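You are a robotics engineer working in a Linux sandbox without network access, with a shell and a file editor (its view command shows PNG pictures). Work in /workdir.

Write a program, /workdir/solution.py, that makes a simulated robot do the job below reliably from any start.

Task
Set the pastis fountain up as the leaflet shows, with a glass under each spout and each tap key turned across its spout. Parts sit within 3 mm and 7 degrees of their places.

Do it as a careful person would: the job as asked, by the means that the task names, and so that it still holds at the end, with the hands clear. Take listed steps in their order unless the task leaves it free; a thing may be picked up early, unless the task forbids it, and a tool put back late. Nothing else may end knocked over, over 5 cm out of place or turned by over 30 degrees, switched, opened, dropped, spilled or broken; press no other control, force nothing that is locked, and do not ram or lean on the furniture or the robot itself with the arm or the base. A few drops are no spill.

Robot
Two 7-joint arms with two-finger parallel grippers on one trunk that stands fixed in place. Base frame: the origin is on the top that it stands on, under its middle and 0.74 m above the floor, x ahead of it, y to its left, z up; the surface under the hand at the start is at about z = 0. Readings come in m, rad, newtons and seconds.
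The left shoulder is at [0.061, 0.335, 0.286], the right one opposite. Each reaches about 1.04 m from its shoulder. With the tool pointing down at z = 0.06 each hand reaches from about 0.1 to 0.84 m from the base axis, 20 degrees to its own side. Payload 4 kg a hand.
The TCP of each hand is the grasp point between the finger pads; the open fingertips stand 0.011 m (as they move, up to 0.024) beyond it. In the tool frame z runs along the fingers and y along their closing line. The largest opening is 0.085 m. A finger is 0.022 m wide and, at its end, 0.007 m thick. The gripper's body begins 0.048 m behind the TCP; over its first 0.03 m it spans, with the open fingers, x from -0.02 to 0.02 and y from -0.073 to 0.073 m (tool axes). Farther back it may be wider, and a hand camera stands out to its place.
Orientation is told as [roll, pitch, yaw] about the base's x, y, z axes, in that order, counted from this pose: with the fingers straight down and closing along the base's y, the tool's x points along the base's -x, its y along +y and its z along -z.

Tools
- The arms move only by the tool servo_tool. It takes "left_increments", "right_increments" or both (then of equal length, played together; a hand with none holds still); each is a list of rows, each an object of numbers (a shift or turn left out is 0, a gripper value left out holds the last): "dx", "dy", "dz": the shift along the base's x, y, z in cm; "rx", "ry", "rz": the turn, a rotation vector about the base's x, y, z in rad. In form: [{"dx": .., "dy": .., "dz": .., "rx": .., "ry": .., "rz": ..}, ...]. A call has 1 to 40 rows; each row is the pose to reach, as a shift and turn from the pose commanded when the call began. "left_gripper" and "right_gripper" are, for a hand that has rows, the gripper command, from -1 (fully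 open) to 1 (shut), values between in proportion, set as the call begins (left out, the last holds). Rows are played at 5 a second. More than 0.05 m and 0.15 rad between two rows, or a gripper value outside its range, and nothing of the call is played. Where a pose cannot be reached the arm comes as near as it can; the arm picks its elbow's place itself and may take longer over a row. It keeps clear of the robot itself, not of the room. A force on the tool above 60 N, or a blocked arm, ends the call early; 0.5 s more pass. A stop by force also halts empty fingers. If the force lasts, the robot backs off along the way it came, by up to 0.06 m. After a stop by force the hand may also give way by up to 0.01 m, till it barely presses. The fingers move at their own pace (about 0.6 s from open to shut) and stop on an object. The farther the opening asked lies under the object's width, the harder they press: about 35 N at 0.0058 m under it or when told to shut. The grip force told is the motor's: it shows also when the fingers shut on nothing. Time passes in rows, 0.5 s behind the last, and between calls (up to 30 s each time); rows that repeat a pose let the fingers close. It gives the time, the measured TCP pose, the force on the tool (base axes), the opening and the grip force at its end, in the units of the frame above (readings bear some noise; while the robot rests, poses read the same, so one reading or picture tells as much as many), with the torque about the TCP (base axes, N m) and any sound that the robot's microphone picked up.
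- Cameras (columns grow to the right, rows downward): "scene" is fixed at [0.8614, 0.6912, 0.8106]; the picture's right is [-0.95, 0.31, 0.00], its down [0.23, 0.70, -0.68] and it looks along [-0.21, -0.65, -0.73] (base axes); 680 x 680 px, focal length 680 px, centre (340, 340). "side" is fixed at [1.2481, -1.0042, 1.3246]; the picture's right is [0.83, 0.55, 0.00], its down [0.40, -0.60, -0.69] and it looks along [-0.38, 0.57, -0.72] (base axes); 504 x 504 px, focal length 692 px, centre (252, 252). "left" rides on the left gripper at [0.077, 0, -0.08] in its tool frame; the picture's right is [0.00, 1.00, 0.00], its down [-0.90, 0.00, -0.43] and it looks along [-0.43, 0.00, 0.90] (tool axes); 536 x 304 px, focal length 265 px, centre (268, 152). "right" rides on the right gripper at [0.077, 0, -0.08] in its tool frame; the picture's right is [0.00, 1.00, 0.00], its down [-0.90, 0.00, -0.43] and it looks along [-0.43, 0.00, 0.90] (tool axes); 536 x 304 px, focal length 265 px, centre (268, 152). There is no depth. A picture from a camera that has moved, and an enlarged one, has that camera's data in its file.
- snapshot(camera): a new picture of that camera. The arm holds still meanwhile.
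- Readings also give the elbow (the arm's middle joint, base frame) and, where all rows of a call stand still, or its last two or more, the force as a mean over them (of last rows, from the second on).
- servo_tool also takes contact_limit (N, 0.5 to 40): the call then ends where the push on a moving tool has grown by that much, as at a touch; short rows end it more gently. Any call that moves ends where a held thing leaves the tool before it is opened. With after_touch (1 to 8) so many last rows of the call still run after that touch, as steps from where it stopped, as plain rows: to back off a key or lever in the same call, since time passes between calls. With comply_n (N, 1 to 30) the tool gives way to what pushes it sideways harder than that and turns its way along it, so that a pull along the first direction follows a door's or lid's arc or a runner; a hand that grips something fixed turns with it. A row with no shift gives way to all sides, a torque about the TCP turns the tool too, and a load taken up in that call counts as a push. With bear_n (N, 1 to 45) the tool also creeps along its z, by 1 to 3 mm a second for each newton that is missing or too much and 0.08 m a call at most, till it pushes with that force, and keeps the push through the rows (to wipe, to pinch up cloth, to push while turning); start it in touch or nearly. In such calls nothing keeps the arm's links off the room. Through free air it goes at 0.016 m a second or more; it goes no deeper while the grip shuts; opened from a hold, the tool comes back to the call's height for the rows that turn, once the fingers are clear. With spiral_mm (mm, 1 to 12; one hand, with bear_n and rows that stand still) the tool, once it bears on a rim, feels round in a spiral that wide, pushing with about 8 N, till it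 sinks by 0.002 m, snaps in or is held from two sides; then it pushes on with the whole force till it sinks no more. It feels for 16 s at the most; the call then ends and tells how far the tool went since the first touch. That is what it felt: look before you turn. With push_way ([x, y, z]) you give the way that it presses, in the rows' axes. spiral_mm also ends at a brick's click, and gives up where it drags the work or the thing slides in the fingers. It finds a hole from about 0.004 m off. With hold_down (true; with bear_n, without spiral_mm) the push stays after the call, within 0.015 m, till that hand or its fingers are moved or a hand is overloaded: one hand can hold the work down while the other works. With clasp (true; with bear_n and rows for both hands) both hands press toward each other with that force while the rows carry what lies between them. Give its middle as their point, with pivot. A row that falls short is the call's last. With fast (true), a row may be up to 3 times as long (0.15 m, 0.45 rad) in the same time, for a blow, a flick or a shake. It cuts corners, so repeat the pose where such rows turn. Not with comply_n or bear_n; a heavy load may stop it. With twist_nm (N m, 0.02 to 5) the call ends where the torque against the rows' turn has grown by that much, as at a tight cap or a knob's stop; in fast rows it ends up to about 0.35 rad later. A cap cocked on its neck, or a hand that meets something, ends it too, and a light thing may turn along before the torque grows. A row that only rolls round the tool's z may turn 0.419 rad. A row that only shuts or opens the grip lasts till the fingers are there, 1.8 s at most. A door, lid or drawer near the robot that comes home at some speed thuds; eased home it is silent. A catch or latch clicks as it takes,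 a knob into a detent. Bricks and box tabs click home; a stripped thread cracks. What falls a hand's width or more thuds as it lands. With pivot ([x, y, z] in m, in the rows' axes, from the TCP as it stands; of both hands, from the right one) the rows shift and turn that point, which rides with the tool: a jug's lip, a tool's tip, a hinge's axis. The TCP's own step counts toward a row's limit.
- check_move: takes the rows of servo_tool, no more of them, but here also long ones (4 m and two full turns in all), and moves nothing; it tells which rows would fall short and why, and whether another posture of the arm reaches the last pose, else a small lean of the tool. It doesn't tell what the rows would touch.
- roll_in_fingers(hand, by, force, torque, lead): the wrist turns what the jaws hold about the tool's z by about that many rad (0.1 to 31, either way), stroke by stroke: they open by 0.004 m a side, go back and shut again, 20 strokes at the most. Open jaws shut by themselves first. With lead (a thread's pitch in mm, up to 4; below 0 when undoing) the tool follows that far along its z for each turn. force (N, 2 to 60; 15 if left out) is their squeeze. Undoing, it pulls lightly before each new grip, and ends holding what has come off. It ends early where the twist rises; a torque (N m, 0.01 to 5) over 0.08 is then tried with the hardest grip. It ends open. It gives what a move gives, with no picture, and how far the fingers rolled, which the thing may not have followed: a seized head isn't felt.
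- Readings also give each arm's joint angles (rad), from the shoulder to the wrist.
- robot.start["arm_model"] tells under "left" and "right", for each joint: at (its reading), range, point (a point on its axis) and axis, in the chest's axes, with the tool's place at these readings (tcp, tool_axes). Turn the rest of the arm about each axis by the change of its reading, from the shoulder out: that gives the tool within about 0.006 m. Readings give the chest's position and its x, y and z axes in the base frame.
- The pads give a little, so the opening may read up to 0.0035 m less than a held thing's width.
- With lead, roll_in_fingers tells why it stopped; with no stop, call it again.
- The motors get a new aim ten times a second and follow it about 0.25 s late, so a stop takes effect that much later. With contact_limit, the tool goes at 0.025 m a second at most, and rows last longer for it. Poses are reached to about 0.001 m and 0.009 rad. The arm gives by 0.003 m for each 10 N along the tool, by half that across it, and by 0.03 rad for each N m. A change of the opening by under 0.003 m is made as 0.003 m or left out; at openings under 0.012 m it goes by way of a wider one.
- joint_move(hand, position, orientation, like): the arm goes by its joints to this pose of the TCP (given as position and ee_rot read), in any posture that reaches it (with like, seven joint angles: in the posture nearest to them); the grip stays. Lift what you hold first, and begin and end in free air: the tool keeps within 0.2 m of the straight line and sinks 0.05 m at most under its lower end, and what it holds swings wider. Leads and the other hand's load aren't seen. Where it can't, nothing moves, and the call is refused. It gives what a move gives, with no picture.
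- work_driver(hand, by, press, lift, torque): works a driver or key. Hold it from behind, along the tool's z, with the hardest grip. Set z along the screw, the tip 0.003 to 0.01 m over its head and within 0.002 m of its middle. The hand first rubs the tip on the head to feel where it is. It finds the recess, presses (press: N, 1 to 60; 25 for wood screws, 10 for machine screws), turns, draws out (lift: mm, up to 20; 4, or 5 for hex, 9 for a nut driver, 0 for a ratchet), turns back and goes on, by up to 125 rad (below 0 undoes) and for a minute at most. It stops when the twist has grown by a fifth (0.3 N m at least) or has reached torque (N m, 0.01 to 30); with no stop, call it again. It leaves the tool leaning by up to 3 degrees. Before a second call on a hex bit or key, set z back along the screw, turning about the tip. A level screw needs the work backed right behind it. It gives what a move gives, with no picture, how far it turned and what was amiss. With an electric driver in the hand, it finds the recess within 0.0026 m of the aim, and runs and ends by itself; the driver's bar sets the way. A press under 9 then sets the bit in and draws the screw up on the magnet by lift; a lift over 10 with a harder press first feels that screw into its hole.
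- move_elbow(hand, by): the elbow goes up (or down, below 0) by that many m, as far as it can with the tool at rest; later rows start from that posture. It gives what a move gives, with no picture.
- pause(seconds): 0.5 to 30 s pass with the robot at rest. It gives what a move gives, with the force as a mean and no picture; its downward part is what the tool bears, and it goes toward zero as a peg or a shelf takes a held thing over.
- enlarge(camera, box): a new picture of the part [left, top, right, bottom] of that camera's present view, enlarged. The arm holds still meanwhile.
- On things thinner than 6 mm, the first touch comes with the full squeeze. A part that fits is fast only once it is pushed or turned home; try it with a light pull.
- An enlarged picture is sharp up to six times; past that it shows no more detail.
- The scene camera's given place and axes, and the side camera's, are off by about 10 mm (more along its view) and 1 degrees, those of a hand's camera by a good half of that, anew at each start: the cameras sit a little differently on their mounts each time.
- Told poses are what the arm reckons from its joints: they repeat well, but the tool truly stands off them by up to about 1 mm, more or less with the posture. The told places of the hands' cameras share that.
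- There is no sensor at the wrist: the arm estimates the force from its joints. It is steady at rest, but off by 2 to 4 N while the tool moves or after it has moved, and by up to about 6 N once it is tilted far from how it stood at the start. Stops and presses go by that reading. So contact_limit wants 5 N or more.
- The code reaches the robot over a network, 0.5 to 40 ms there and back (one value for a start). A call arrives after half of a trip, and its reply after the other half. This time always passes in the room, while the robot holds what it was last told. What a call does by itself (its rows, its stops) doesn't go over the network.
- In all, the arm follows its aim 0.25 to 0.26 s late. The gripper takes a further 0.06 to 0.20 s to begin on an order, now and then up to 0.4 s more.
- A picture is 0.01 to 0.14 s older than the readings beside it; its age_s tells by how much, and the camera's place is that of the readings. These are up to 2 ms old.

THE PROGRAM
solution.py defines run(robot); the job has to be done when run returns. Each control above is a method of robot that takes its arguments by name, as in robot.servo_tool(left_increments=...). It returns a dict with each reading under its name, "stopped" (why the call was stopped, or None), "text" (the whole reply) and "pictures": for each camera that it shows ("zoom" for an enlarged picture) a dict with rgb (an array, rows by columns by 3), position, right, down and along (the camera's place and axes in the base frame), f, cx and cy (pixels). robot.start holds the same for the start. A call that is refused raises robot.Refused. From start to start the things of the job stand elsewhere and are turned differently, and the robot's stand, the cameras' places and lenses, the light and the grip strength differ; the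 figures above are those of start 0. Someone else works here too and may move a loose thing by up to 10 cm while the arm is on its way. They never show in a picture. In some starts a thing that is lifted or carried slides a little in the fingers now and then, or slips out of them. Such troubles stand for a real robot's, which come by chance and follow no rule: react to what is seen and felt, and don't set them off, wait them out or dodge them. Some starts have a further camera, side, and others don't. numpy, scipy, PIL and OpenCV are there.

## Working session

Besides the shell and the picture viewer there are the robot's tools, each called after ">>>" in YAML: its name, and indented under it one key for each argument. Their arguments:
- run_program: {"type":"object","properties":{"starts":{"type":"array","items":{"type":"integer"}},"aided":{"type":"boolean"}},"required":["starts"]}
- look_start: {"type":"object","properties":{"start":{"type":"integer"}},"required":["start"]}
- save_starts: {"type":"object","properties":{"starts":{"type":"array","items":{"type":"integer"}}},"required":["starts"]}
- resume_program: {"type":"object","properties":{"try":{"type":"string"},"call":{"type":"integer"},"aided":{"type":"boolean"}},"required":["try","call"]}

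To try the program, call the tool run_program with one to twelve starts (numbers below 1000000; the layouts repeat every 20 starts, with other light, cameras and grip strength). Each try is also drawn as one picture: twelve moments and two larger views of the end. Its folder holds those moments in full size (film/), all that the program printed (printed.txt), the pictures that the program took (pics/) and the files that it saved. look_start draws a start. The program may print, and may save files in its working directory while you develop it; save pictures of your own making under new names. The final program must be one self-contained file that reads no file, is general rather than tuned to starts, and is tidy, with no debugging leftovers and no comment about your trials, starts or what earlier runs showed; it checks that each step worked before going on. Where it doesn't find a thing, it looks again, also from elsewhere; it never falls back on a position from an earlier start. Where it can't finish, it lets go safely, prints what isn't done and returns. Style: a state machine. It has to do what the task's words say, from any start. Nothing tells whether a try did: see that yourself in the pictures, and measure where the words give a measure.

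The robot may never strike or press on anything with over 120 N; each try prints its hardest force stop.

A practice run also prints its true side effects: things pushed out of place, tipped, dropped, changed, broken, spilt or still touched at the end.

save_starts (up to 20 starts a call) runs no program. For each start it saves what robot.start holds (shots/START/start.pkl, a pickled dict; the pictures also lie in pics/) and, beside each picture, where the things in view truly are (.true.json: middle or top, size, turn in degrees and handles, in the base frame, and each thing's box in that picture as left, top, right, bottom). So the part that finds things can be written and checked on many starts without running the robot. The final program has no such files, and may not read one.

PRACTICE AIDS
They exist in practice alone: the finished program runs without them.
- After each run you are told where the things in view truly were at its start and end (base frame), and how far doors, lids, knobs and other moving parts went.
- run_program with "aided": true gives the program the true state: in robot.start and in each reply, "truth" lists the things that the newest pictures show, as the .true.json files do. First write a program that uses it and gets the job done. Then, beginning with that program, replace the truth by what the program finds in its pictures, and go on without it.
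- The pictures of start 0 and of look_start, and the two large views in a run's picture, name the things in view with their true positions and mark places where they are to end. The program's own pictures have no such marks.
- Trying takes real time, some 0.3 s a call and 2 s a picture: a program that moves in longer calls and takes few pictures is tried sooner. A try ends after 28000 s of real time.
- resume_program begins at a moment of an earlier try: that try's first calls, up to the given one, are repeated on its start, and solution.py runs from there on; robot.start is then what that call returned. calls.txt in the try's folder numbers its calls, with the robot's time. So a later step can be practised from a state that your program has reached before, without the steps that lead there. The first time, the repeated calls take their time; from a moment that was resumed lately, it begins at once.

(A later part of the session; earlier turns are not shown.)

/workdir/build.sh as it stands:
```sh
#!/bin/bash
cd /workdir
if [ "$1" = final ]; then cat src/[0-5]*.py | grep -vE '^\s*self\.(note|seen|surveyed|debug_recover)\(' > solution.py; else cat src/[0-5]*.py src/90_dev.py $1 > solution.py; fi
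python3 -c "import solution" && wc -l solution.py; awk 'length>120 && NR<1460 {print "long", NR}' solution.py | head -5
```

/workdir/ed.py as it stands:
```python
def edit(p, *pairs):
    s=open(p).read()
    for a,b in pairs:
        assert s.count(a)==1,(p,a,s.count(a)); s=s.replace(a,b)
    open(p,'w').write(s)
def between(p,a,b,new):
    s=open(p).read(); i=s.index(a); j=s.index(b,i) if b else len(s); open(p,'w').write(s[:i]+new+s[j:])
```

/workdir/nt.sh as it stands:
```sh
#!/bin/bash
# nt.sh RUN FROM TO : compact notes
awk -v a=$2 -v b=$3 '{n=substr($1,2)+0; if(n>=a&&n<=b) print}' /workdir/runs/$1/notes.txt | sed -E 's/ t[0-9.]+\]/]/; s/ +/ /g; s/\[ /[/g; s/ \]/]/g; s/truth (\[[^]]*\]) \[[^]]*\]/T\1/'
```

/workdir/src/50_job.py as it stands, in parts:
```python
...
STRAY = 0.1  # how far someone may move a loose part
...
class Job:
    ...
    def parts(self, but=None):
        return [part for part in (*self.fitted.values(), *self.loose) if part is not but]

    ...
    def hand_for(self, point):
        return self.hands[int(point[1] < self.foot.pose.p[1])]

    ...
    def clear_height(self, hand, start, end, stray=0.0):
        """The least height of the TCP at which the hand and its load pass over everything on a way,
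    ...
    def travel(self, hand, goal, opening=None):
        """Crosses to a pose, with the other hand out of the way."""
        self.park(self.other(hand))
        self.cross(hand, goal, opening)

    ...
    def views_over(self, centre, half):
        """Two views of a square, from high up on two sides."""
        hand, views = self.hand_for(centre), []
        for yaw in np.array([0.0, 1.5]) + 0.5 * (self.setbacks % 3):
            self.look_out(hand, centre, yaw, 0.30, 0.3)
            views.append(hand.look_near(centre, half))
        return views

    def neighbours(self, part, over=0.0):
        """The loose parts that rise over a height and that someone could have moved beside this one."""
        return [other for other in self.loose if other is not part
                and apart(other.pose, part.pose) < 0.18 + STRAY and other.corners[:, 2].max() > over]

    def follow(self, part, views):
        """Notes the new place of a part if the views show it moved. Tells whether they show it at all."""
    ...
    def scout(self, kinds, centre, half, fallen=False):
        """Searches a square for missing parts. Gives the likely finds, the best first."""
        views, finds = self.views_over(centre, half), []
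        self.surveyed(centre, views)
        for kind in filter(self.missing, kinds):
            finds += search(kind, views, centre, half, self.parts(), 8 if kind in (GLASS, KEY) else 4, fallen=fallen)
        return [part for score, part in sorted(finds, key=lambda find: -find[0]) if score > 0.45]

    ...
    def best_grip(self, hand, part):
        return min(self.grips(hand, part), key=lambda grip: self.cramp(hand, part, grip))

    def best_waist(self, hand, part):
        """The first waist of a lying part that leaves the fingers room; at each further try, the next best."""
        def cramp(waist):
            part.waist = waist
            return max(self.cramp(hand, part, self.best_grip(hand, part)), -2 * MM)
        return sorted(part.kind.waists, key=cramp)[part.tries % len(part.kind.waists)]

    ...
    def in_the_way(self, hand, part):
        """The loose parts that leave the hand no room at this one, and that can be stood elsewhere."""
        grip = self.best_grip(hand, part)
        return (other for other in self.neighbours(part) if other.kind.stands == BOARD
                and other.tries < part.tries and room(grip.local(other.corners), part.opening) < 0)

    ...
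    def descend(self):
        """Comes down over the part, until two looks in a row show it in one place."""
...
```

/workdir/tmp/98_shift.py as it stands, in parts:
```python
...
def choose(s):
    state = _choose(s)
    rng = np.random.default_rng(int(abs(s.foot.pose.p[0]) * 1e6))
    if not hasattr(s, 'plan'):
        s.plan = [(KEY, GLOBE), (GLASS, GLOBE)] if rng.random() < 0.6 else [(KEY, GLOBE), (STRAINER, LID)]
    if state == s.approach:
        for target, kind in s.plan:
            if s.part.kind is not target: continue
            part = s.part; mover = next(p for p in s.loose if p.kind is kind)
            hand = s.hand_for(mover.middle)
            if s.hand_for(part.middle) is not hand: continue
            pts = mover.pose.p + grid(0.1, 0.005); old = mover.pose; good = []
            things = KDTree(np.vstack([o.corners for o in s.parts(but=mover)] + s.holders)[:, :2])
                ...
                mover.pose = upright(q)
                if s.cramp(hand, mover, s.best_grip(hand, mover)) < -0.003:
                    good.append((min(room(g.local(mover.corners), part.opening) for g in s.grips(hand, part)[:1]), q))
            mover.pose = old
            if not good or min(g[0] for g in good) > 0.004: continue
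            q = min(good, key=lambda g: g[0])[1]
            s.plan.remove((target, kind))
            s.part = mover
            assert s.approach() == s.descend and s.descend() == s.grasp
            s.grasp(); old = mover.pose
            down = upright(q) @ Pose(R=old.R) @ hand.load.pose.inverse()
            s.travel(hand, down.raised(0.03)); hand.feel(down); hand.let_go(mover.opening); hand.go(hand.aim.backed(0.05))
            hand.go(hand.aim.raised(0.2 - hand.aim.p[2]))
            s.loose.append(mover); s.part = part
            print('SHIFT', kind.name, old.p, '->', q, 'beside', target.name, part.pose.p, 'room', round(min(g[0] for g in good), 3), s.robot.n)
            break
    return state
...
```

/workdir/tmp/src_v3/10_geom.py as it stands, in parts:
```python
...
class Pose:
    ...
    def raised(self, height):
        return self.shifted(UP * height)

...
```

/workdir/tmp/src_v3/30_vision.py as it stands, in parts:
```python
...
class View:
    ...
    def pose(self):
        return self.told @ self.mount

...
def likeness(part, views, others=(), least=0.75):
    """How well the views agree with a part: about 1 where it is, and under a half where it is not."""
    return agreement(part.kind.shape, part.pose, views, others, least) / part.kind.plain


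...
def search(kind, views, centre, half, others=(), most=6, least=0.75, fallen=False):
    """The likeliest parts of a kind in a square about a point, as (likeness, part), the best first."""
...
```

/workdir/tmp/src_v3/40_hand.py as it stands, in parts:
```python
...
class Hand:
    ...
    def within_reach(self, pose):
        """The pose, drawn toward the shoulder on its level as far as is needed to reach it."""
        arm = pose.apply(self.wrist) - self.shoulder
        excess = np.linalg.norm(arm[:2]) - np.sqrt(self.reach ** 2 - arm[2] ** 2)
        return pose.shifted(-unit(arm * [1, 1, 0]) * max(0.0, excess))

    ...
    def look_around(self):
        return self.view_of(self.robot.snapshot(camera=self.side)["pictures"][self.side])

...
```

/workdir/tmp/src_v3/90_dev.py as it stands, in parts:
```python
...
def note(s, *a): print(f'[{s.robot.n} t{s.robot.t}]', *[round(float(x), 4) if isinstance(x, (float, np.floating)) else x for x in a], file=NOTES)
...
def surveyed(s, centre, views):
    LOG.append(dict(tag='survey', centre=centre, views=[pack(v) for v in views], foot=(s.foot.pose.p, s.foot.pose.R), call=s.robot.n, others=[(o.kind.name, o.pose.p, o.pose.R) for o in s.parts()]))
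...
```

>>> run_program:
  starts: [114,115,116,117]

```text
start 114: the program ran to its end; ended at 1548 s after 719 calls; force stops 0; side effects: none; picture: runs/038_start114/film.png
truly, at the start (base frame, m): fountain foot middle [0.601, 0.048, 0.021], turned 91.0 degrees; fountain stem middle [0.696, -0.138, 0.063], turned 91.0 degrees; pastis glass middle [0.486, 0.406, 0.049], turned 92.0 degrees; pastis glass middle [0.7, -0.316, 0.049], turned 91.0 degrees; pastis glass middle [0.698, -0.226, 0.049], turned 91.0 degrees; pastis glass middle [0.576, 0.409, 0.049], turned 92.0 degrees; tap crown middle [0.554, -0.178, 0.035], turned 91.0 degrees; tap key middle [0.695, 0.419, 0.033], turned 92.0 degrees; tap key middle [0.617, -0.312, 0.033], turned 91.0 degrees; tap key middle [0.557, -0.313, 0.033], turned 91.0 degrees; tap key middle [0.668, 0.358, 0.033], turned 92.0 degrees; red seal middle [0.487, -0.305, 0.025], turned 91.0 degrees; glass globe middle [0.516, 0.272, 0.067], turned 92.0 degrees; ice strainer middle [0.629, 0.241, 0.033], turned 92.0 degrees; fountain lid middle [0.705, 0.288, 0.03], turned 92.0 degrees; fountain leaflet middle [0.292, -0.121, 0.133], turned 81.0 degrees
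truly, at the end (base frame, m): fountain foot middle [0.601, 0.048, 0.021], turned 91.0 degrees; fountain stem middle [0.601, 0.048, 0.071], turned 91.0 degrees; pastis glass middle [0.657, 0.107, 0.053], turned 92.0 degrees; pastis glass middle [0.546, -0.01, 0.053], turned 91.0 degrees; pastis glass middle [0.659, -0.007, 0.053], turned 95.0 degrees; pastis glass middle [0.543, 0.104, 0.053], turned 108.0 degrees; tap crown middle [0.601, 0.048, 0.131], turned 90.0 degrees; tap key middle [0.559, 0.091, 0.135], turned 46.0 degrees; tap key middle [0.643, 0.006, 0.135], turned 47.0 degrees; tap key middle [0.559, 0.005, 0.135], turned 136.0 degrees; tap key middle [0.643, 0.091, 0.135], turned 135.0 degrees; red seal middle [0.6, 0.049, 0.136], turned -117.0 degrees; glass globe middle [0.601, 0.049, 0.193], turned 93.0 degrees; ice strainer middle [0.601, 0.048, 0.241], turned 94.0 degrees; fountain lid middle [0.601, 0.048, 0.271], turned 96.0 degrees; dark fountain parts board middle [0.594, 0.32, 0.015], turned 92.0 degrees
DROP stem 55 0.025 0.027
carry: the stem has left the fingers
   at call 56
DROP glass 97 0.042 0.0
carry: the glass has left the fingers
   at call 98
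DROP glass 146 0.034 0.0
carry: the glass has left the fingers
   at call 147
descend: the glass is not where it was
   at call 194
DROP crown 270 0.005 0.0
carry: the crown has left the fingers
   at call 271
DROP tap key 314 0.114 0.001
   |315| heard: thud
carry: the tap key has left the fingers
   at call 315
DROP tap key 357 0.111 0.0
   |358| heard: thud
carry: the tap key has left the fingers
   at call 358
DROP tap key 399 0.091 0.0
   |400| heard: thud
carry: the tap key has left the fingers
   at call 400
DROP tap key 447 0.052 0.0
carry: the tap key has left the fingers
   at call 448
DROP seal 497 0.08 0.0
carry: the seal has left the fingers
   at call 498
   |517| stopped in row 4 (right hand): the held thing left the tool; the commanded pose is now the measured one
let_hang: the seal has left the fingers
   at call 517
DROP globe 589 0.059 0.0
carry: the globe has left the fingers
   at call 590
DROP strainer 630 0.118 0.0
   |631| heard: thud
carry: the strainer has left the fingers
   at call 631
DROP lid 671 0.036 0.0
carry: the lid has left the fingers
   at call 672
The fountain is set up.

start 115: the program ran to its end; ended at 1857 s after 828 calls; force stops 0; side effects: none; picture: runs/038_start115/film.png
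truly, at the start (base frame, m): fountain foot middle [0.579, 0.043, 0.021], turned 84.0 degrees; fountain stem middle [0.698, -0.144, 0.063], turned 90.0 degrees; pastis glass middle [0.47, 0.43, 0.049], turned 92.0 degrees; pastis glass middle [0.698, -0.322, 0.049], turned 90.0 degrees; pastis glass middle [0.698, -0.232, 0.049], turned 90.0 degrees; pastis glass middle [0.56, 0.433, 0.049], turned 92.0 degrees; tap crown middle [0.555, -0.182, 0.035], turned 90.0 degrees; tap key middle [0.679, 0.443, 0.033], turned 92.0 degrees; tap key middle [0.615, -0.317, 0.033], turned 90.0 degrees; tap key middle [0.555, -0.317, 0.033], turned 90.0 degrees; tap key middle [0.652, 0.382, 0.033], turned 92.0 degrees; red seal middle [0.485, -0.307, 0.025], turned 90.0 degrees; glass globe middle [0.5, 0.296, 0.067], turned 92.0 degrees; ice strainer middle [0.613, 0.265, 0.033], turned 92.0 degrees; fountain lid middle [0.689, 0.312, 0.03], turned 92.0 degrees; fountain leaflet middle [0.307, -0.164, 0.133], turned 92.0 degrees
truly, at the end (base frame, m): fountain foot middle [0.579, 0.043, 0.021], turned 84.0 degrees; fountain stem middle [0.578, 0.043, 0.071], turned -6.0 degrees; pastis glass middle [0.641, 0.094, 0.053], turned 84.0 degrees; pastis glass middle [0.517, -0.007, 0.053], turned 90.0 degrees; pastis glass middle [0.63, -0.019, 0.053], turned 93.0 degrees; pastis glass middle [0.528, 0.105, 0.053], turned 114.0 degrees; tap crown middle [0.579, 0.043, 0.131], turned 84.0 degrees; tap key middle [0.542, 0.09, 0.135], turned 40.0 degrees; tap key middle [0.616, -0.004, 0.135], turned 39.0 degrees; tap key middle [0.532, 0.006, 0.135], turned 129.0 degrees; tap key middle [0.626, 0.081, 0.135], turned 128.0 degrees; red seal middle [0.58, 0.043, 0.136], turned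 90.0 degrees; glass globe middle [0.579, 0.043, 0.193], turned 93.0 degrees; ice strainer middle [0.579, 0.042, 0.241], turned 93.0 degrees; fountain lid middle [0.58, 0.042, 0.271], turned 93.0 degrees; dark fountain parts board middle [0.578, 0.345, 0.015], turned 92.0 degrees
DROP stem 56 0.026 0.051
carry: the stem has left the fingers
   at call 57
descend: the stem is not where it was
   at call 98
   |154| stopped in row 6 (right hand): the force on the tool changed by as much as was asked; the commanded pose now lies on the row's line, as far along as the tool got
descend: the stem is not where it was
   at call 165
DROP glass 239 0.03 0.0
carry: the glass has left the fingers
   at call 240
DROP glass 287 0.068 0.0
   |288| heard: thud
carry: the glass has left the fingers
   at call 288
DROP crown 394 0.105 0.008
   |395| heard: thud
carry: the crown has left the fingers
   at call 395
DROP tap key 439 0.041 0.0
carry: the tap key has left the fingers
   at call 440
DROP tap key 492 0.102 0.0
   |493| heard: thud
carry: the tap key has left the fingers
   at call 493
DROP tap key 537 0.095 0.0
   |538| heard: thud
carry: the tap key has left the fingers
   at call 538
DROP tap key 589 0.085 0.0
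   |590| heard: thud
carry: the tap key has left the fingers
   at call 590
DROP seal 640 0.111 0.0
   |641| heard: thud
carry: the seal has left the fingers
   at call 641
DROP globe 697 0.023 0.0
carry: the globe has left the fingers
   at call 698
DROP strainer 738 0.057 0.0
carry: the strainer has left the fingers
   at call 739
DROP lid 781 0.079 0.0
   |782| heard: thud
carry: the lid has left the fingers
   at call 782
The fountain is set up.

start 116: the program ran to its end; ended at 1523 s after 711 calls; force stops 0; side effects: none; picture: runs/038_start116/film.png
truly, at the start (base frame, m): fountain foot middle [0.565, 0.04, 0.021], turned 87.0 degrees; fountain stem middle [0.697, -0.164, 0.063], turned 89.0 degrees; pastis glass middle [0.473, 0.424, 0.049], turned 94.0 degrees; pastis glass middle [0.693, -0.342, 0.049], turned 89.0 degrees; pastis glass middle [0.695, -0.252, 0.049], turned 89.0 degrees; pastis glass middle [0.563, 0.429, 0.049], turned 94.0 degrees; tap crown middle [0.553, -0.199, 0.035], turned 89.0 degrees; tap key middle [0.682, 0.442, 0.033], turned 94.0 degrees; tap key middle [0.61, -0.335, 0.033], turned 89.0 degrees; tap key middle [0.55, -0.334, 0.033], turned 89.0 degrees; tap key middle [0.656, 0.381, 0.033], turned 94.0 degrees; red seal middle [0.481, -0.322, 0.025], turned 89.0 degrees; glass globe middle [0.507, 0.29, 0.067], turned 94.0 degrees; ice strainer middle [0.621, 0.263, 0.033], turned 94.0 degrees; fountain lid middle [0.696, 0.312, 0.03], turned 94.0 degrees; fountain leaflet middle [0.316, -0.158, 0.133], turned 93.0 degrees
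truly, at the end (base frame, m): fountain foot middle [0.565, 0.04, 0.021], turned 87.0 degrees; fountain stem middle [0.565, 0.04, 0.071], turned 87.0 degrees; pastis glass middle [0.512, 0.099, 0.053], turned 111.0 degrees; pastis glass middle [0.505, -0.013, 0.053], turned 89.0 degrees; pastis glass middle [0.619, -0.019, 0.053], turned 92.0 degrees; pastis glass middle [0.624, 0.094, 0.053], turned 94.0 degrees; tap crown middle [0.565, 0.04, 0.131], turned 86.0 degrees; tap key middle [0.526, 0.086, 0.135], turned 42.0 degrees; tap key middle [0.605, -0.004, 0.135], turned 40.0 degrees; tap key middle [0.52, 0.001, 0.135], turned 132.0 degrees; tap key middle [0.611, 0.08, 0.135], turned 130.0 degrees; red seal middle [0.565, 0.041, 0.136], turned 90.0 degrees; glass globe middle [0.565, 0.039, 0.193], turned 96.0 degrees; ice strainer middle [0.565, 0.039, 0.241], turned 96.0 degrees; fountain lid middle [0.565, 0.039, 0.271], turned 95.0 degrees; dark fountain parts board middle [0.583, 0.34, 0.015], turned 94.0 degrees
DROP stem 55 0.025 0.022
carry: the stem has left the fingers
   at call 56
DROP glass 104 0.02 0.0
carry: the glass has left the fingers
   at call 105
DROP glass 150 0.049 0.0
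carry: the glass has left the fingers
   at call 151
DROP crown 254 0.051 0.0
carry: the crown has left the fingers
   at call 255
DROP tap key 299 0.046 0.0
carry: the tap key has left the fingers
   at call 300
DROP tap key 350 0.072 0.0
   |351| heard: thud
carry: the tap key has left the fingers
   at call 351
DROP tap key 395 0.045 0.0
carry: the tap key has left the fingers
   at call 396
DROP tap key 447 0.043 0.0
carry: the tap key has left the fingers
   at call 448
DROP seal 498 0.042 0.0
carry: the seal has left the fingers
   at call 499
DROP globe 555 0.059 0.0
carry: the globe has left the fingers
   at call 556
   |576| stopped in row 6 (left hand): the held thing left the tool; the commanded pose is now the measured one
carry: the globe has left the fingers
   at call 576
DROP strainer 618 0.04 0.0
carry: the strainer has left the fingers
   at call 619
DROP lid 661 0.067 0.0
   |662| heard: thud
carry: the lid has left the fingers
   at call 662
The fountain is set up.

start 117: the program ran to its end; ended at 1374 s after 668 calls; force stops 0; side effects: none; picture: runs/038_start117/film.png
truly, at the start (base frame, m): fountain foot middle [0.564, 0.032, 0.021], turned 89.0 degrees; fountain stem middle [0.697, -0.161, 0.063], turned 91.0 degrees; pastis glass middle [0.454, 0.44, 0.049], turned 90.0 degrees; pastis glass middle [0.7, -0.339, 0.049], turned 91.0 degrees; pastis glass middle [0.698, -0.249, 0.049], turned 91.0 degrees; pastis glass middle [0.544, 0.439, 0.049], turned 90.0 degrees; tap crown middle [0.555, -0.201, 0.035], turned 91.0 degrees; tap key middle [0.664, 0.443, 0.033], turned 90.0 degrees; tap key middle [0.617, -0.335, 0.033], turned 91.0 degrees; tap key middle [0.557, -0.336, 0.033], turned 91.0 degrees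; tap key middle [0.633, 0.383, 0.033], turned 90.0 degrees; red seal middle [0.487, -0.327, 0.025], turned 91.0 degrees; glass globe middle [0.478, 0.304, 0.067], turned 90.0 degrees; ice strainer middle [0.59, 0.269, 0.033], turned 90.0 degrees; fountain lid middle [0.668, 0.312, 0.03], turned 90.0 degrees; fountain leaflet middle [0.311, -0.096, 0.133], turned 88.0 degrees
truly, at the end (base frame, m): fountain foot middle [0.564, 0.032, 0.021], turned 89.0 degrees; fountain stem middle [0.564, 0.032, 0.071], turned 89.0 degrees; pastis glass middle [0.622, 0.088, 0.053], turned 90.0 degrees; pastis glass middle [0.507, -0.023, 0.053], turned 91.0 degrees; pastis glass middle [0.62, -0.025, 0.053], turned 94.0 degrees; pastis glass middle [0.509, 0.09, 0.053], turned 113.0 degrees; tap crown middle [0.564, 0.033, 0.131], turned 89.0 degrees; tap key middle [0.522, 0.075, 0.135], turned 44.0 degrees; tap key middle [0.606, -0.011, 0.135], turned 45.0 degrees; tap key middle [0.521, -0.009, 0.135], turned 133.0 degrees; tap key middle [0.606, 0.074, 0.135], turned 134.0 degrees; red seal middle [0.564, 0.033, 0.136], turned 89.0 degrees; glass globe middle [0.564, 0.032, 0.193], turned 82.0 degrees; ice strainer middle [0.565, 0.032, 0.241], turned 85.0 degrees; fountain lid middle [0.564, 0.032, 0.271], turned 95.0 degrees; dark fountain parts board middle [0.562, 0.349, 0.015], turned 89.0 degrees
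DROP stem 55 0.022 0.0
carry: the stem has left the fingers
   at call 56
DROP glass 98 0.001 0.0
carry: the glass has left the fingers
   at call 99
DROP glass 147 0.003 0.0
carry: the glass has left the fingers
   at call 148
DROP crown 252 0.065 0.0
carry: the crown has left the fingers
   at call 253
   |294| stopped in row 3 (left hand): the held thing left the tool; the commanded pose is now the measured one
grasp: the tap key has left the fingers
   at call 294
DROP tap key 337 0.085 0.0
   |338| heard: thud
carry: the tap key has left the fingers
   at call 338
   |377| stopped in row 3 (right hand): the held thing left the tool; the commanded pose is now the measured one
grasp: the tap key has left the fingers
   at call 377
DROP tap key 430 0.009 0.0
carry: the tap key has left the fingers
   at call 431
DROP seal 480 0.013 0.0
carry: the seal has left the fingers
   at call 481
DROP globe 538 0.045 0.0
carry: the globe has left the fingers
   at call 539
DROP strainer 579 0.096 0.0
   |580| heard: thud
carry: the strainer has left the fingers
   at call 580
DROP lid 620 0.053 0.0
carry: the lid has left the fingers
   at call 621
The fountain is set up.
```

```bash
cd /workdir; ./nt.sh 038_start115 57 215 | sed -E 's/np.float64//g; s/array//g' | cut -c1-170; for s in 114 115 116 117; do echo == $s; grep -E "follow|approach.*False" runs/038_start$s/notes.txt | sed -E 's/ t[0-9.]+\]/]/; s/ +/ /g; s/np.float64//g; s/array//g' | grep -vE '\[\]$' | cut -c1-150; done
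```

```text
[57] recover at [0.67 -0.1013 0.1781] 0.0296 0.1
[66] study stem 1.02 [0.6665 -0.0856 0.021] -92.2 t84.3
[70] follow 1 crown [0.5537 -0.1823 0.012] 1.0158 []
[71] follow 1 glass [0.6965 -0.2327 0.012] 0.0 [((0.29991166878152553), ([0.7854, -0.1644, 0.012]))]
[77] follow 2 crown [0.5537 -0.1823 0.012] 0.8725 []
[77] follow 2 tap key [0.6135 -0.3179 0.014] 0.5552 [((0.5553988934124247), ([0.6136, -0.3184, 0.014]))]
[77] follow 2 glass [0.6965 -0.2327 0.012] 0.8213 []
[77] follow 2 tap key [0.5532 -0.3175 0.014] 0.6451 [((0.6127614126232062), ([0.5531, -0.3192, 0.014]))]
[77] follow 2 glass [0.6963 -0.3227 0.012] 0.6928 [((0.7072514294901182), ([0.696 , -0.3229, 0.012]))]
[79] approach stem stem True
[80] examine stem 1.05 [0.6663 -0.0853 0.021] -91.4 t84.3
[83] examine stem 1.08 [0.6665 -0.0854 0.021] -91.2 t84.3
[96] follow 1 glass [0.6965 -0.2327 0.012] 0.9611 []
[97] follow 1 glass [0.6963 -0.3227 0.012] 0.8124 []
[97] approach stem stem True
[98] examine stem 0.5 [0.6645 -0.1407 0.0339] 45.4 t84.3
[98] recover at [0.6294 -0.1761 0.131] 0.0397 0.0
[109] study stem 1.04 [0.6633 -0.142 0.0332] 45.2 t95.4
[112] follow 1 glass [0.6965 -0.2327 0.012] 0.9062 []
[113] follow 1 glass [0.6963 -0.3227 0.012] 0.2205 [((0.4713787043987634), ([0.754 , -0.2462, 0.012]))]
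[118] follow 2 seal [0.4833 -0.3072 0.022] 0.9845 []
[118] follow 2 crown [0.5537 -0.1823 0.012] 0.9188 []
[118] follow 2 tap key [0.6135 -0.3179 0.014] 0.6862 [((0.7229050793001037), ([0.6138, -0.3184, 0.014]))]
[118] follow 2 glass [0.6965 -0.2327 0.012] 0.753 []
[118] follow 2 tap key [0.5532 -0.3175 0.014] 0.739 []
[118] follow 2 glass [0.6963 -0.3227 0.012] 0.769 []
[119] approach stem stem True
[120] examine stem 1.05 [0.6632 -0.1421 0.0332] 18.4 t95.4
[123] examine stem 1.05 [0.6631 -0.1421 0.0332] -134.1 t95.4
[135] follow 1 glass [0.6965 -0.2327 0.012] 0.9104 []
[136] follow 1 glass [0.6963 -0.3227 0.012] 0.1955 [((0.41100693769355395), ([0.7039, -0.2652, 0.012]))]
[140] follow 2 seal [0.4833 -0.3072 0.022] 1.0271 []
[140] follow 2 crown [0.5537 -0.1823 0.012] 0.9414 []
[140] follow 2 tap key [0.6135 -0.3179 0.014] 0.7742 []
[140] follow 2 glass [0.6965 -0.2327 0.012] 0.7603 []
[140] follow 2 tap key [0.5532 -0.3175 0.014] 0.6795 [((0.701434523376172), ([0.5535, -0.3178, 0.014]))]
[140] follow 2 glass [0.6963 -0.3227 0.012] 0.6965 [((0.7197505235855685), ([0.6965, -0.3234, 0.012]))]
[141] approach stem stem True
[142] examine stem 1.03 [0.6638 -0.142 0.0342] -135.3 t95.4
[145] examine stem 1.0 [0.6643 -0.1418 0.0342] -135.4 t95.4
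[158] follow 1 glass [0.6965 -0.2327 0.012] 0.7921 []
[159] follow 1 glass [0.6963 -0.3227 0.012] 0.0 [((0.33614072178568183), ([0.7709, -0.3017, 0.012]))]
[163] follow 2 seal [0.4833 -0.3072 0.022] 0.9923 []
[163] follow 2 crown [0.5537 -0.1823 0.012] 0.832 []
[163] follow 2 tap key [0.6135 -0.3179 0.014] 0.7013 []
[163] follow 2 glass [0.6965 -0.2327 0.012] 0.6667 [((0.6674545832578664), ([0.6967, -0.2327, 0.012]))]
[163] follow 2 tap key [0.5532 -0.3175 0.014] 0.5643 [((0.6878276653407829), ([0.5532, -0.3217, 0.014]))]
[163] follow 2 glass [0.6963 -0.3227 0.012] 0.8419 []
[164] approach stem stem True
[165] examine stem 0.1 [0.5999 -0.1516 0.0342] -41.4 t95.4
[165] recover at [0.645 -0.175 0.1306] 0.0397 0.1
[175] study stem 1.05 [0.7325 -0.0693 0.0211] 92.9 t87.4
[177] follow 1 crown [0.5537 -0.1823 0.012] 0.8039 []
[178] follow 1 glass [0.6965 -0.2327 0.012] 0.5511 [((0.5482102051184756), ([0.6957, -0.233 , 0.012]))]
[179] follow 1 glass [0.6963 -0.3227 0.012] 0.0 [((0.41861700921622996), ([0.7581, -0.2113, 0.012]))]
[183] follow 2 crown [0.5537 -0.1823 0.012] 0.8463 []
[183] follow 2 tap key [0.6135 -0.3179 0.014] 0.6632 [((0.653231068460949), ([0.6135, -0.3176, 0.014]))]
[183] follow 2 glass [0.6965 -0.2327 0.012] 0.8438 []
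[183] follow 2 glass [0.6963 -0.3227 0.012] 0.8872 []
[184] approach stem stem True
[185] examine stem 0.96 [0.7326 -0.0698 0.0211] -110.0 t87.4
[188] examine stem 1.0 [0.7326 -0.0694 0.0211] -103.2 t87.4
[207] load stem 1.01 [0.5386 -0.0368 0.1107] 12.7 t1.4 moved [-0.01 2.65 -4.37] [1.1 -0.9 0.1]
[213] sight foot 1.09 [0.5805 0.0429 0.] 84.5 t0.0 moved [2.79 0.42 0.01] [-0. 0. 0.2]
[215] load stem 1.2 [0.5809 0.0413 0.0598] -95.7 t0.9 moved [-0.16 -0.85 2.62] [1. -0.1 -0.1]
== 114
[131] follow 1 globe [0.515 0.2731 0.012 ] 0.1492 [((0.40462687768140626), ([0.5308, 0.2963, 0.012 ]))]
[159] follow 1 globe [0.515 0.2731 0.012 ] 0.1311 [((0.4080962924433399), ([0.5313, 0.2942, 0.012 ]))]
[185] follow 1 globe [0.515 0.2731 0.012 ] 0.4917 [((0.5468469054276135), ([0.5092, 0.2965, 0.012 ]))]
[206] follow 1 globe [0.515 0.2731 0.012 ] 0.0356 [((0.26972944180079605), ([0.5537, 0.3143, 0.012 ]))]
[432] follow 1 globe [0.515 0.2731 0.012 ] 0.0 [((0.18931533996424815), ([0.6214, 0.3171, 0.012 ]))]
[459] follow 1 globe [0.515 0.2731 0.012 ] 0.0 [((0.17466846472562453), ([0.6204, 0.3172, 0.012 ]))]
[463] follow 2 globe [0.515 0.2731 0.012 ] 0.3729 [((0.36958971508879346), ([0.5135, 0.2719, 0.012 ]))]
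== 115
[71] follow 1 glass [ 0.6965 -0.2327 0.012 ] 0.0 [((0.29991166878152553), ([ 0.7854, -0.1644, 0.012 ]))]
[77] follow 2 tap key [ 0.6135 -0.3179 0.014 ] 0.5552 [((0.5553988934124247), ([ 0.6136, -0.3184, 0.014 ]))]
[77] follow 2 tap key [ 0.5532 -0.3175 0.014 ] 0.6451 [((0.6127614126232062), ([ 0.5531, -0.3192, 0.014 ]))]
[77] follow 2 glass [ 0.6963 -0.3227 0.012 ] 0.6928 [((0.7072514294901182), ([ 0.696 , -0.3229, 0.012 ]))]
[113] follow 1 glass [ 0.6963 -0.3227 0.012 ] 0.2205 [((0.4713787043987634), ([ 0.754 , -0.2462, 0.012 ]))]
[118] follow 2 tap key [ 0.6135 -0.3179 0.014 ] 0.6862 [((0.7229050793001037), ([ 0.6138, -0.3184, 0.014 ]))]
[136] follow 1 glass [ 0.6963 -0.3227 0.012 ] 0.1955 [((0.41100693769355395), ([ 0.7039, -0.2652, 0.012 ]))]
[140] follow 2 tap key [ 0.5532 -0.3175 0.014 ] 0.6795 [((0.701434523376172), ([ 0.5535, -0.3178, 0.014 ]))]
[140] follow 2 glass [ 0.6963 -0.3227 0.012 ] 0.6965 [((0.7197505235855685), ([ 0.6965, -0.3234, 0.012 ]))]
[159] follow 1 glass [ 0.6963 -0.3227 0.012 ] 0.0 [((0.33614072178568183), ([ 0.7709, -0.3017, 0.012 ]))]
[163] follow 2 glass [ 0.6965 -0.2327 0.012 ] 0.6667 [((0.6674545832578664), ([ 0.6967, -0.2327, 0.012 ]))]
[163] follow 2 tap key [ 0.5532 -0.3175 0.014 ] 0.5643 [((0.6878276653407829), ([ 0.5532, -0.3217, 0.014 ]))]
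[178] follow 1 glass [ 0.6965 -0.2327 0.012 ] 0.5511 [((0.5482102051184756), ([ 0.6957, -0.233 , 0.012 ]))]
[179] follow 1 glass [ 0.6963 -0.3227 0.012 ] 0.0 [((0.41861700921622996), ([ 0.7581, -0.2113, 0.012 ]))]
[183] follow 2 tap key [ 0.6135 -0.3179 0.014 ] 0.6632 [((0.653231068460949), ([ 0.6135, -0.3176, 0.014 ]))]
[299] follow 1 globe [0.5007 0.2958 0.012 ] 0.0 [((0.2773045281757005), ([0.5671, 0.3048, 0.012 ]))]
[349] follow 1 globe [0.5007 0.2958 0.012 ] 0.2859 [((0.5753225662084093), ([0.4943, 0.3223, 0.012 ]))]
[427] follow 1 globe [0.5007 0.2958 0.012 ] 0.5943 [((0.657491923207023), ([0.5012, 0.2943, 0.012 ]))]
[452] follow 1 globe [0.5007 0.2958 0.012 ] 0.2704 [((0.44208720580509686), ([0.5491, 0.3091, 0.012 ]))]
[572] follow 1 globe [0.5007 0.2958 0.012 ] 0.0 [((0.19243963249880686), ([0.6195, 0.3996, 0.012 ]))]
[576] follow 2 globe [0.5007 0.2958 0.012 ] 0.1357 [((0.23170300584942596), ([0.5362, 0.3197, 0.012 ]))]
[601] follow 1 globe [0.5007 0.2958 0.012 ] 0.0 [((0.19695627460497966), ([0.6202, 0.3999, 0.012 ]))]
== 116
[163] follow 1 globe [0.507 0.2889 0.012 ] 0.6841 [((0.6820091041430398), ([0.5068, 0.2891, 0.012 ]))]
[186] follow 1 globe [0.507 0.2889 0.012 ] 0.0865 [((0.24602814676293933), ([0.4014, 0.3968, 0.012 ]))]
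[312] follow 1 globe [0.507 0.2889 0.012 ] 0.6186 [((0.5791570072042156), ([0.5063, 0.2873, 0.012 ]))]
[430] follow 1 globe [0.507 0.2889 0.012 ] 0.0 [((0.15129664062299003), ([0.6244, 0.3957, 0.012 ]))]
[459] follow 1 globe [0.507 0.2889 0.012 ] 0.0 [((0.21081240675198154), ([0.6253, 0.3461, 0.012 ]))]
== 117
[132] follow 1 globe [0.476 0.3042 0.012 ] 0.1165 [((0.24675322642783654), ([0.5413, 0.3051, 0.012 ]))]
[160] follow 1 globe [0.476 0.3042 0.012 ] 0.1124 [((0.2596997179551218), ([0.5415, 0.305 , 0.012 ]))]
[209] follow 1 globe [0.476 0.3042 0.012 ] 0.3584 [((0.4945738120012292), ([0.4683, 0.328 , 0.012 ]))]
[415] follow 1 globe [0.476 0.3042 0.012 ] 0.0 [((0.1856051798208789), ([0.5954, 0.3976, 0.012 ]))]
[443] follow 1 globe [0.476 0.3042 0.012 ] 0.0 [((0.18296554910285587), ([0.5502, 0.3985, 0.012 ]))]
```

```bash
cd /workdir; cat > tmp/edit4.py <<'E'
from ed import *
p='src/50_job.py'
between(p,'    def follow(self','    def scout(self','''    def in_sight(self, parts):
        """Whether the hand's camera shows these parts where they were."""
        views = [self.hand.look_around()] if parts else []
        return all(likeness(part, views, self.parts(but=part), 0.4) > 0.55 for part in parts)

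    def take_stock(self, part):
        """Looks from high up whether the neighbours of a part have been moved, and notes where to."""
        views = self.views_over(part.middle, 0.2)
        self.surveyed(part.middle, views)
        for near in self.neighbours(part):
            others = self.parts(but=near)
            stayed = likeness(near, views, others, 0.4)
            finds = search(near.kind, views, near.middle, STRAY + 0.02, others, 3, 0.4) if stayed < 0.55 else []
            self.note("follow", near.kind.name, near.pose.p, stayed, [(round(s, 2), f.pose.p) for s, f in finds[:1]])
            if finds and finds[0][0] > max(0.65, stayed + 0.2):
                near.pose = finds[0][1].pose

''')
between(p,'    def approach(self','    def descend(self','''    def go_over(self, hand, part):
        """Takes the hand over a part, higher than anything that may have been moved there. Gives the grip."""
        if part.lies:
            part.waist = self.best_waist(hand, part)
        grip = self.best_grip(hand, part)
        above = grip.raised(max(self.clear_height(hand, grip.p, grip.p, STRAY) - grip.p[2], 0.05))
        self.travel(hand, hand.within_reach(above), part.opening)
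        return grip

    def approach(self):
        """Goes over the part and makes sure of its neighbours; one that is in the way is taken first.
        For a part near the middle, the hands take turns at further tries."""
        part = self.part
        hand = self.hand_for(part.middle + [0, (0, 0.08, -0.08)[part.tries % 3], 0])
        try:
            grip = self.go_over(hand, part)
            if part.tries or not self.in_sight(self.neighbours(part, grip.p[2] + 0.02)):
                self.take_stock(part)
                self.go_over(hand, part)
        finally:
            part.tries += 1
        self.part = next(self.in_the_way(hand, part), part) if part.tries % 2 else part
        self.note("approach", part.kind.name, self.part.kind.name, self.part is part)
        return self.descend if self.part is part else self.approach

''')
E
python3 tmp/edit4.py; grep -n "tries" src/*.py
```

```text
src/20_parts.py:186:    tries: int = 0          # how often the fingers have come for it since they last held it
src/50_job.py:315:            slant = min(pose.tilt, 0.45 / max(part.tries, 1))
src/50_job.py:337:        return sorted(part.kind.waists, key=cramp)[part.tries % len(part.kind.waists)]
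src/50_job.py:346:                and other.tries < part.tries and room(grip.local(other.corners), part.opening) < 0)
src/50_job.py:359:        For a part near the middle, the hands take turns at further tries."""
src/50_job.py:361:        hand = self.hand_for(part.middle + [0, (0, 0.08, -0.08)[part.tries % 3], 0])
src/50_job.py:364:            if part.tries or not self.in_sight(self.neighbours(part, grip.p[2] + 0.02)):
src/50_job.py:368:            part.tries += 1
src/50_job.py:369:        self.part = next(self.in_the_way(hand, part), part) if part.tries % 2 else part
src/50_job.py:395:        self.setbacks_at_grasp, part.tries = self.setbacks, 0
src/91_drop.py:9:    if DROPS.get(kind) and not getattr(s.part, 'fell', 0) and s.part.tries == 0 and s.setbacks_at_grasp == s.setbacks and getattr(s, 'fresh', {}).get(s.part):
```

```bash
cd /workdir; cat > tmp/edit5.py <<'E'
from ed import *
p='src/50_job.py'
edit(p,
('''        try:
            grip = self.go_over(hand, part)
            if part.tries or not self.in_sight(self.neighbours(part, grip.p[2] + 0.02)):
                self.take_stock(part)
                self.go_over(hand, part)
        finally:
            part.tries += 1
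''','''        part.tries += 1
        grip = self.go_over(hand, part)
        if part.tries > 1 or not self.in_sight(self.neighbours(part, grip.p[2] + 0.02)):
            self.take_stock(part)
            self.go_over(hand, part)
'''),
("[part.tries % len(part.kind.waists)]","[(part.tries - 1) % len(part.kind.waists)]"))
E
python3 tmp/edit5.py; sed -i 's/s.plan = \[(KEY, GLOBE), (GLASS, GLOBE)\] if rng.random() < 0.6 else \[(KEY, GLOBE), (STRAINER, LID)\]/s.plan = [(KEY, GLOBE), (GLASS, GLOBE), (KEY, STRAINER), (KEY, LID), (STRAINER, LID)]; s.plan = [s.plan[i] for i in rng.permutation(5)[:4]]/' tmp/98_shift.py; sed -i 's/assert s.approach() == s.descend and s.descend() == s.grasp/s.approach(); s.part = mover; s.descend()/' tmp/98_shift.py;  ./build.sh tmp/98_shift.py
```

```text
1722 solution.py
```

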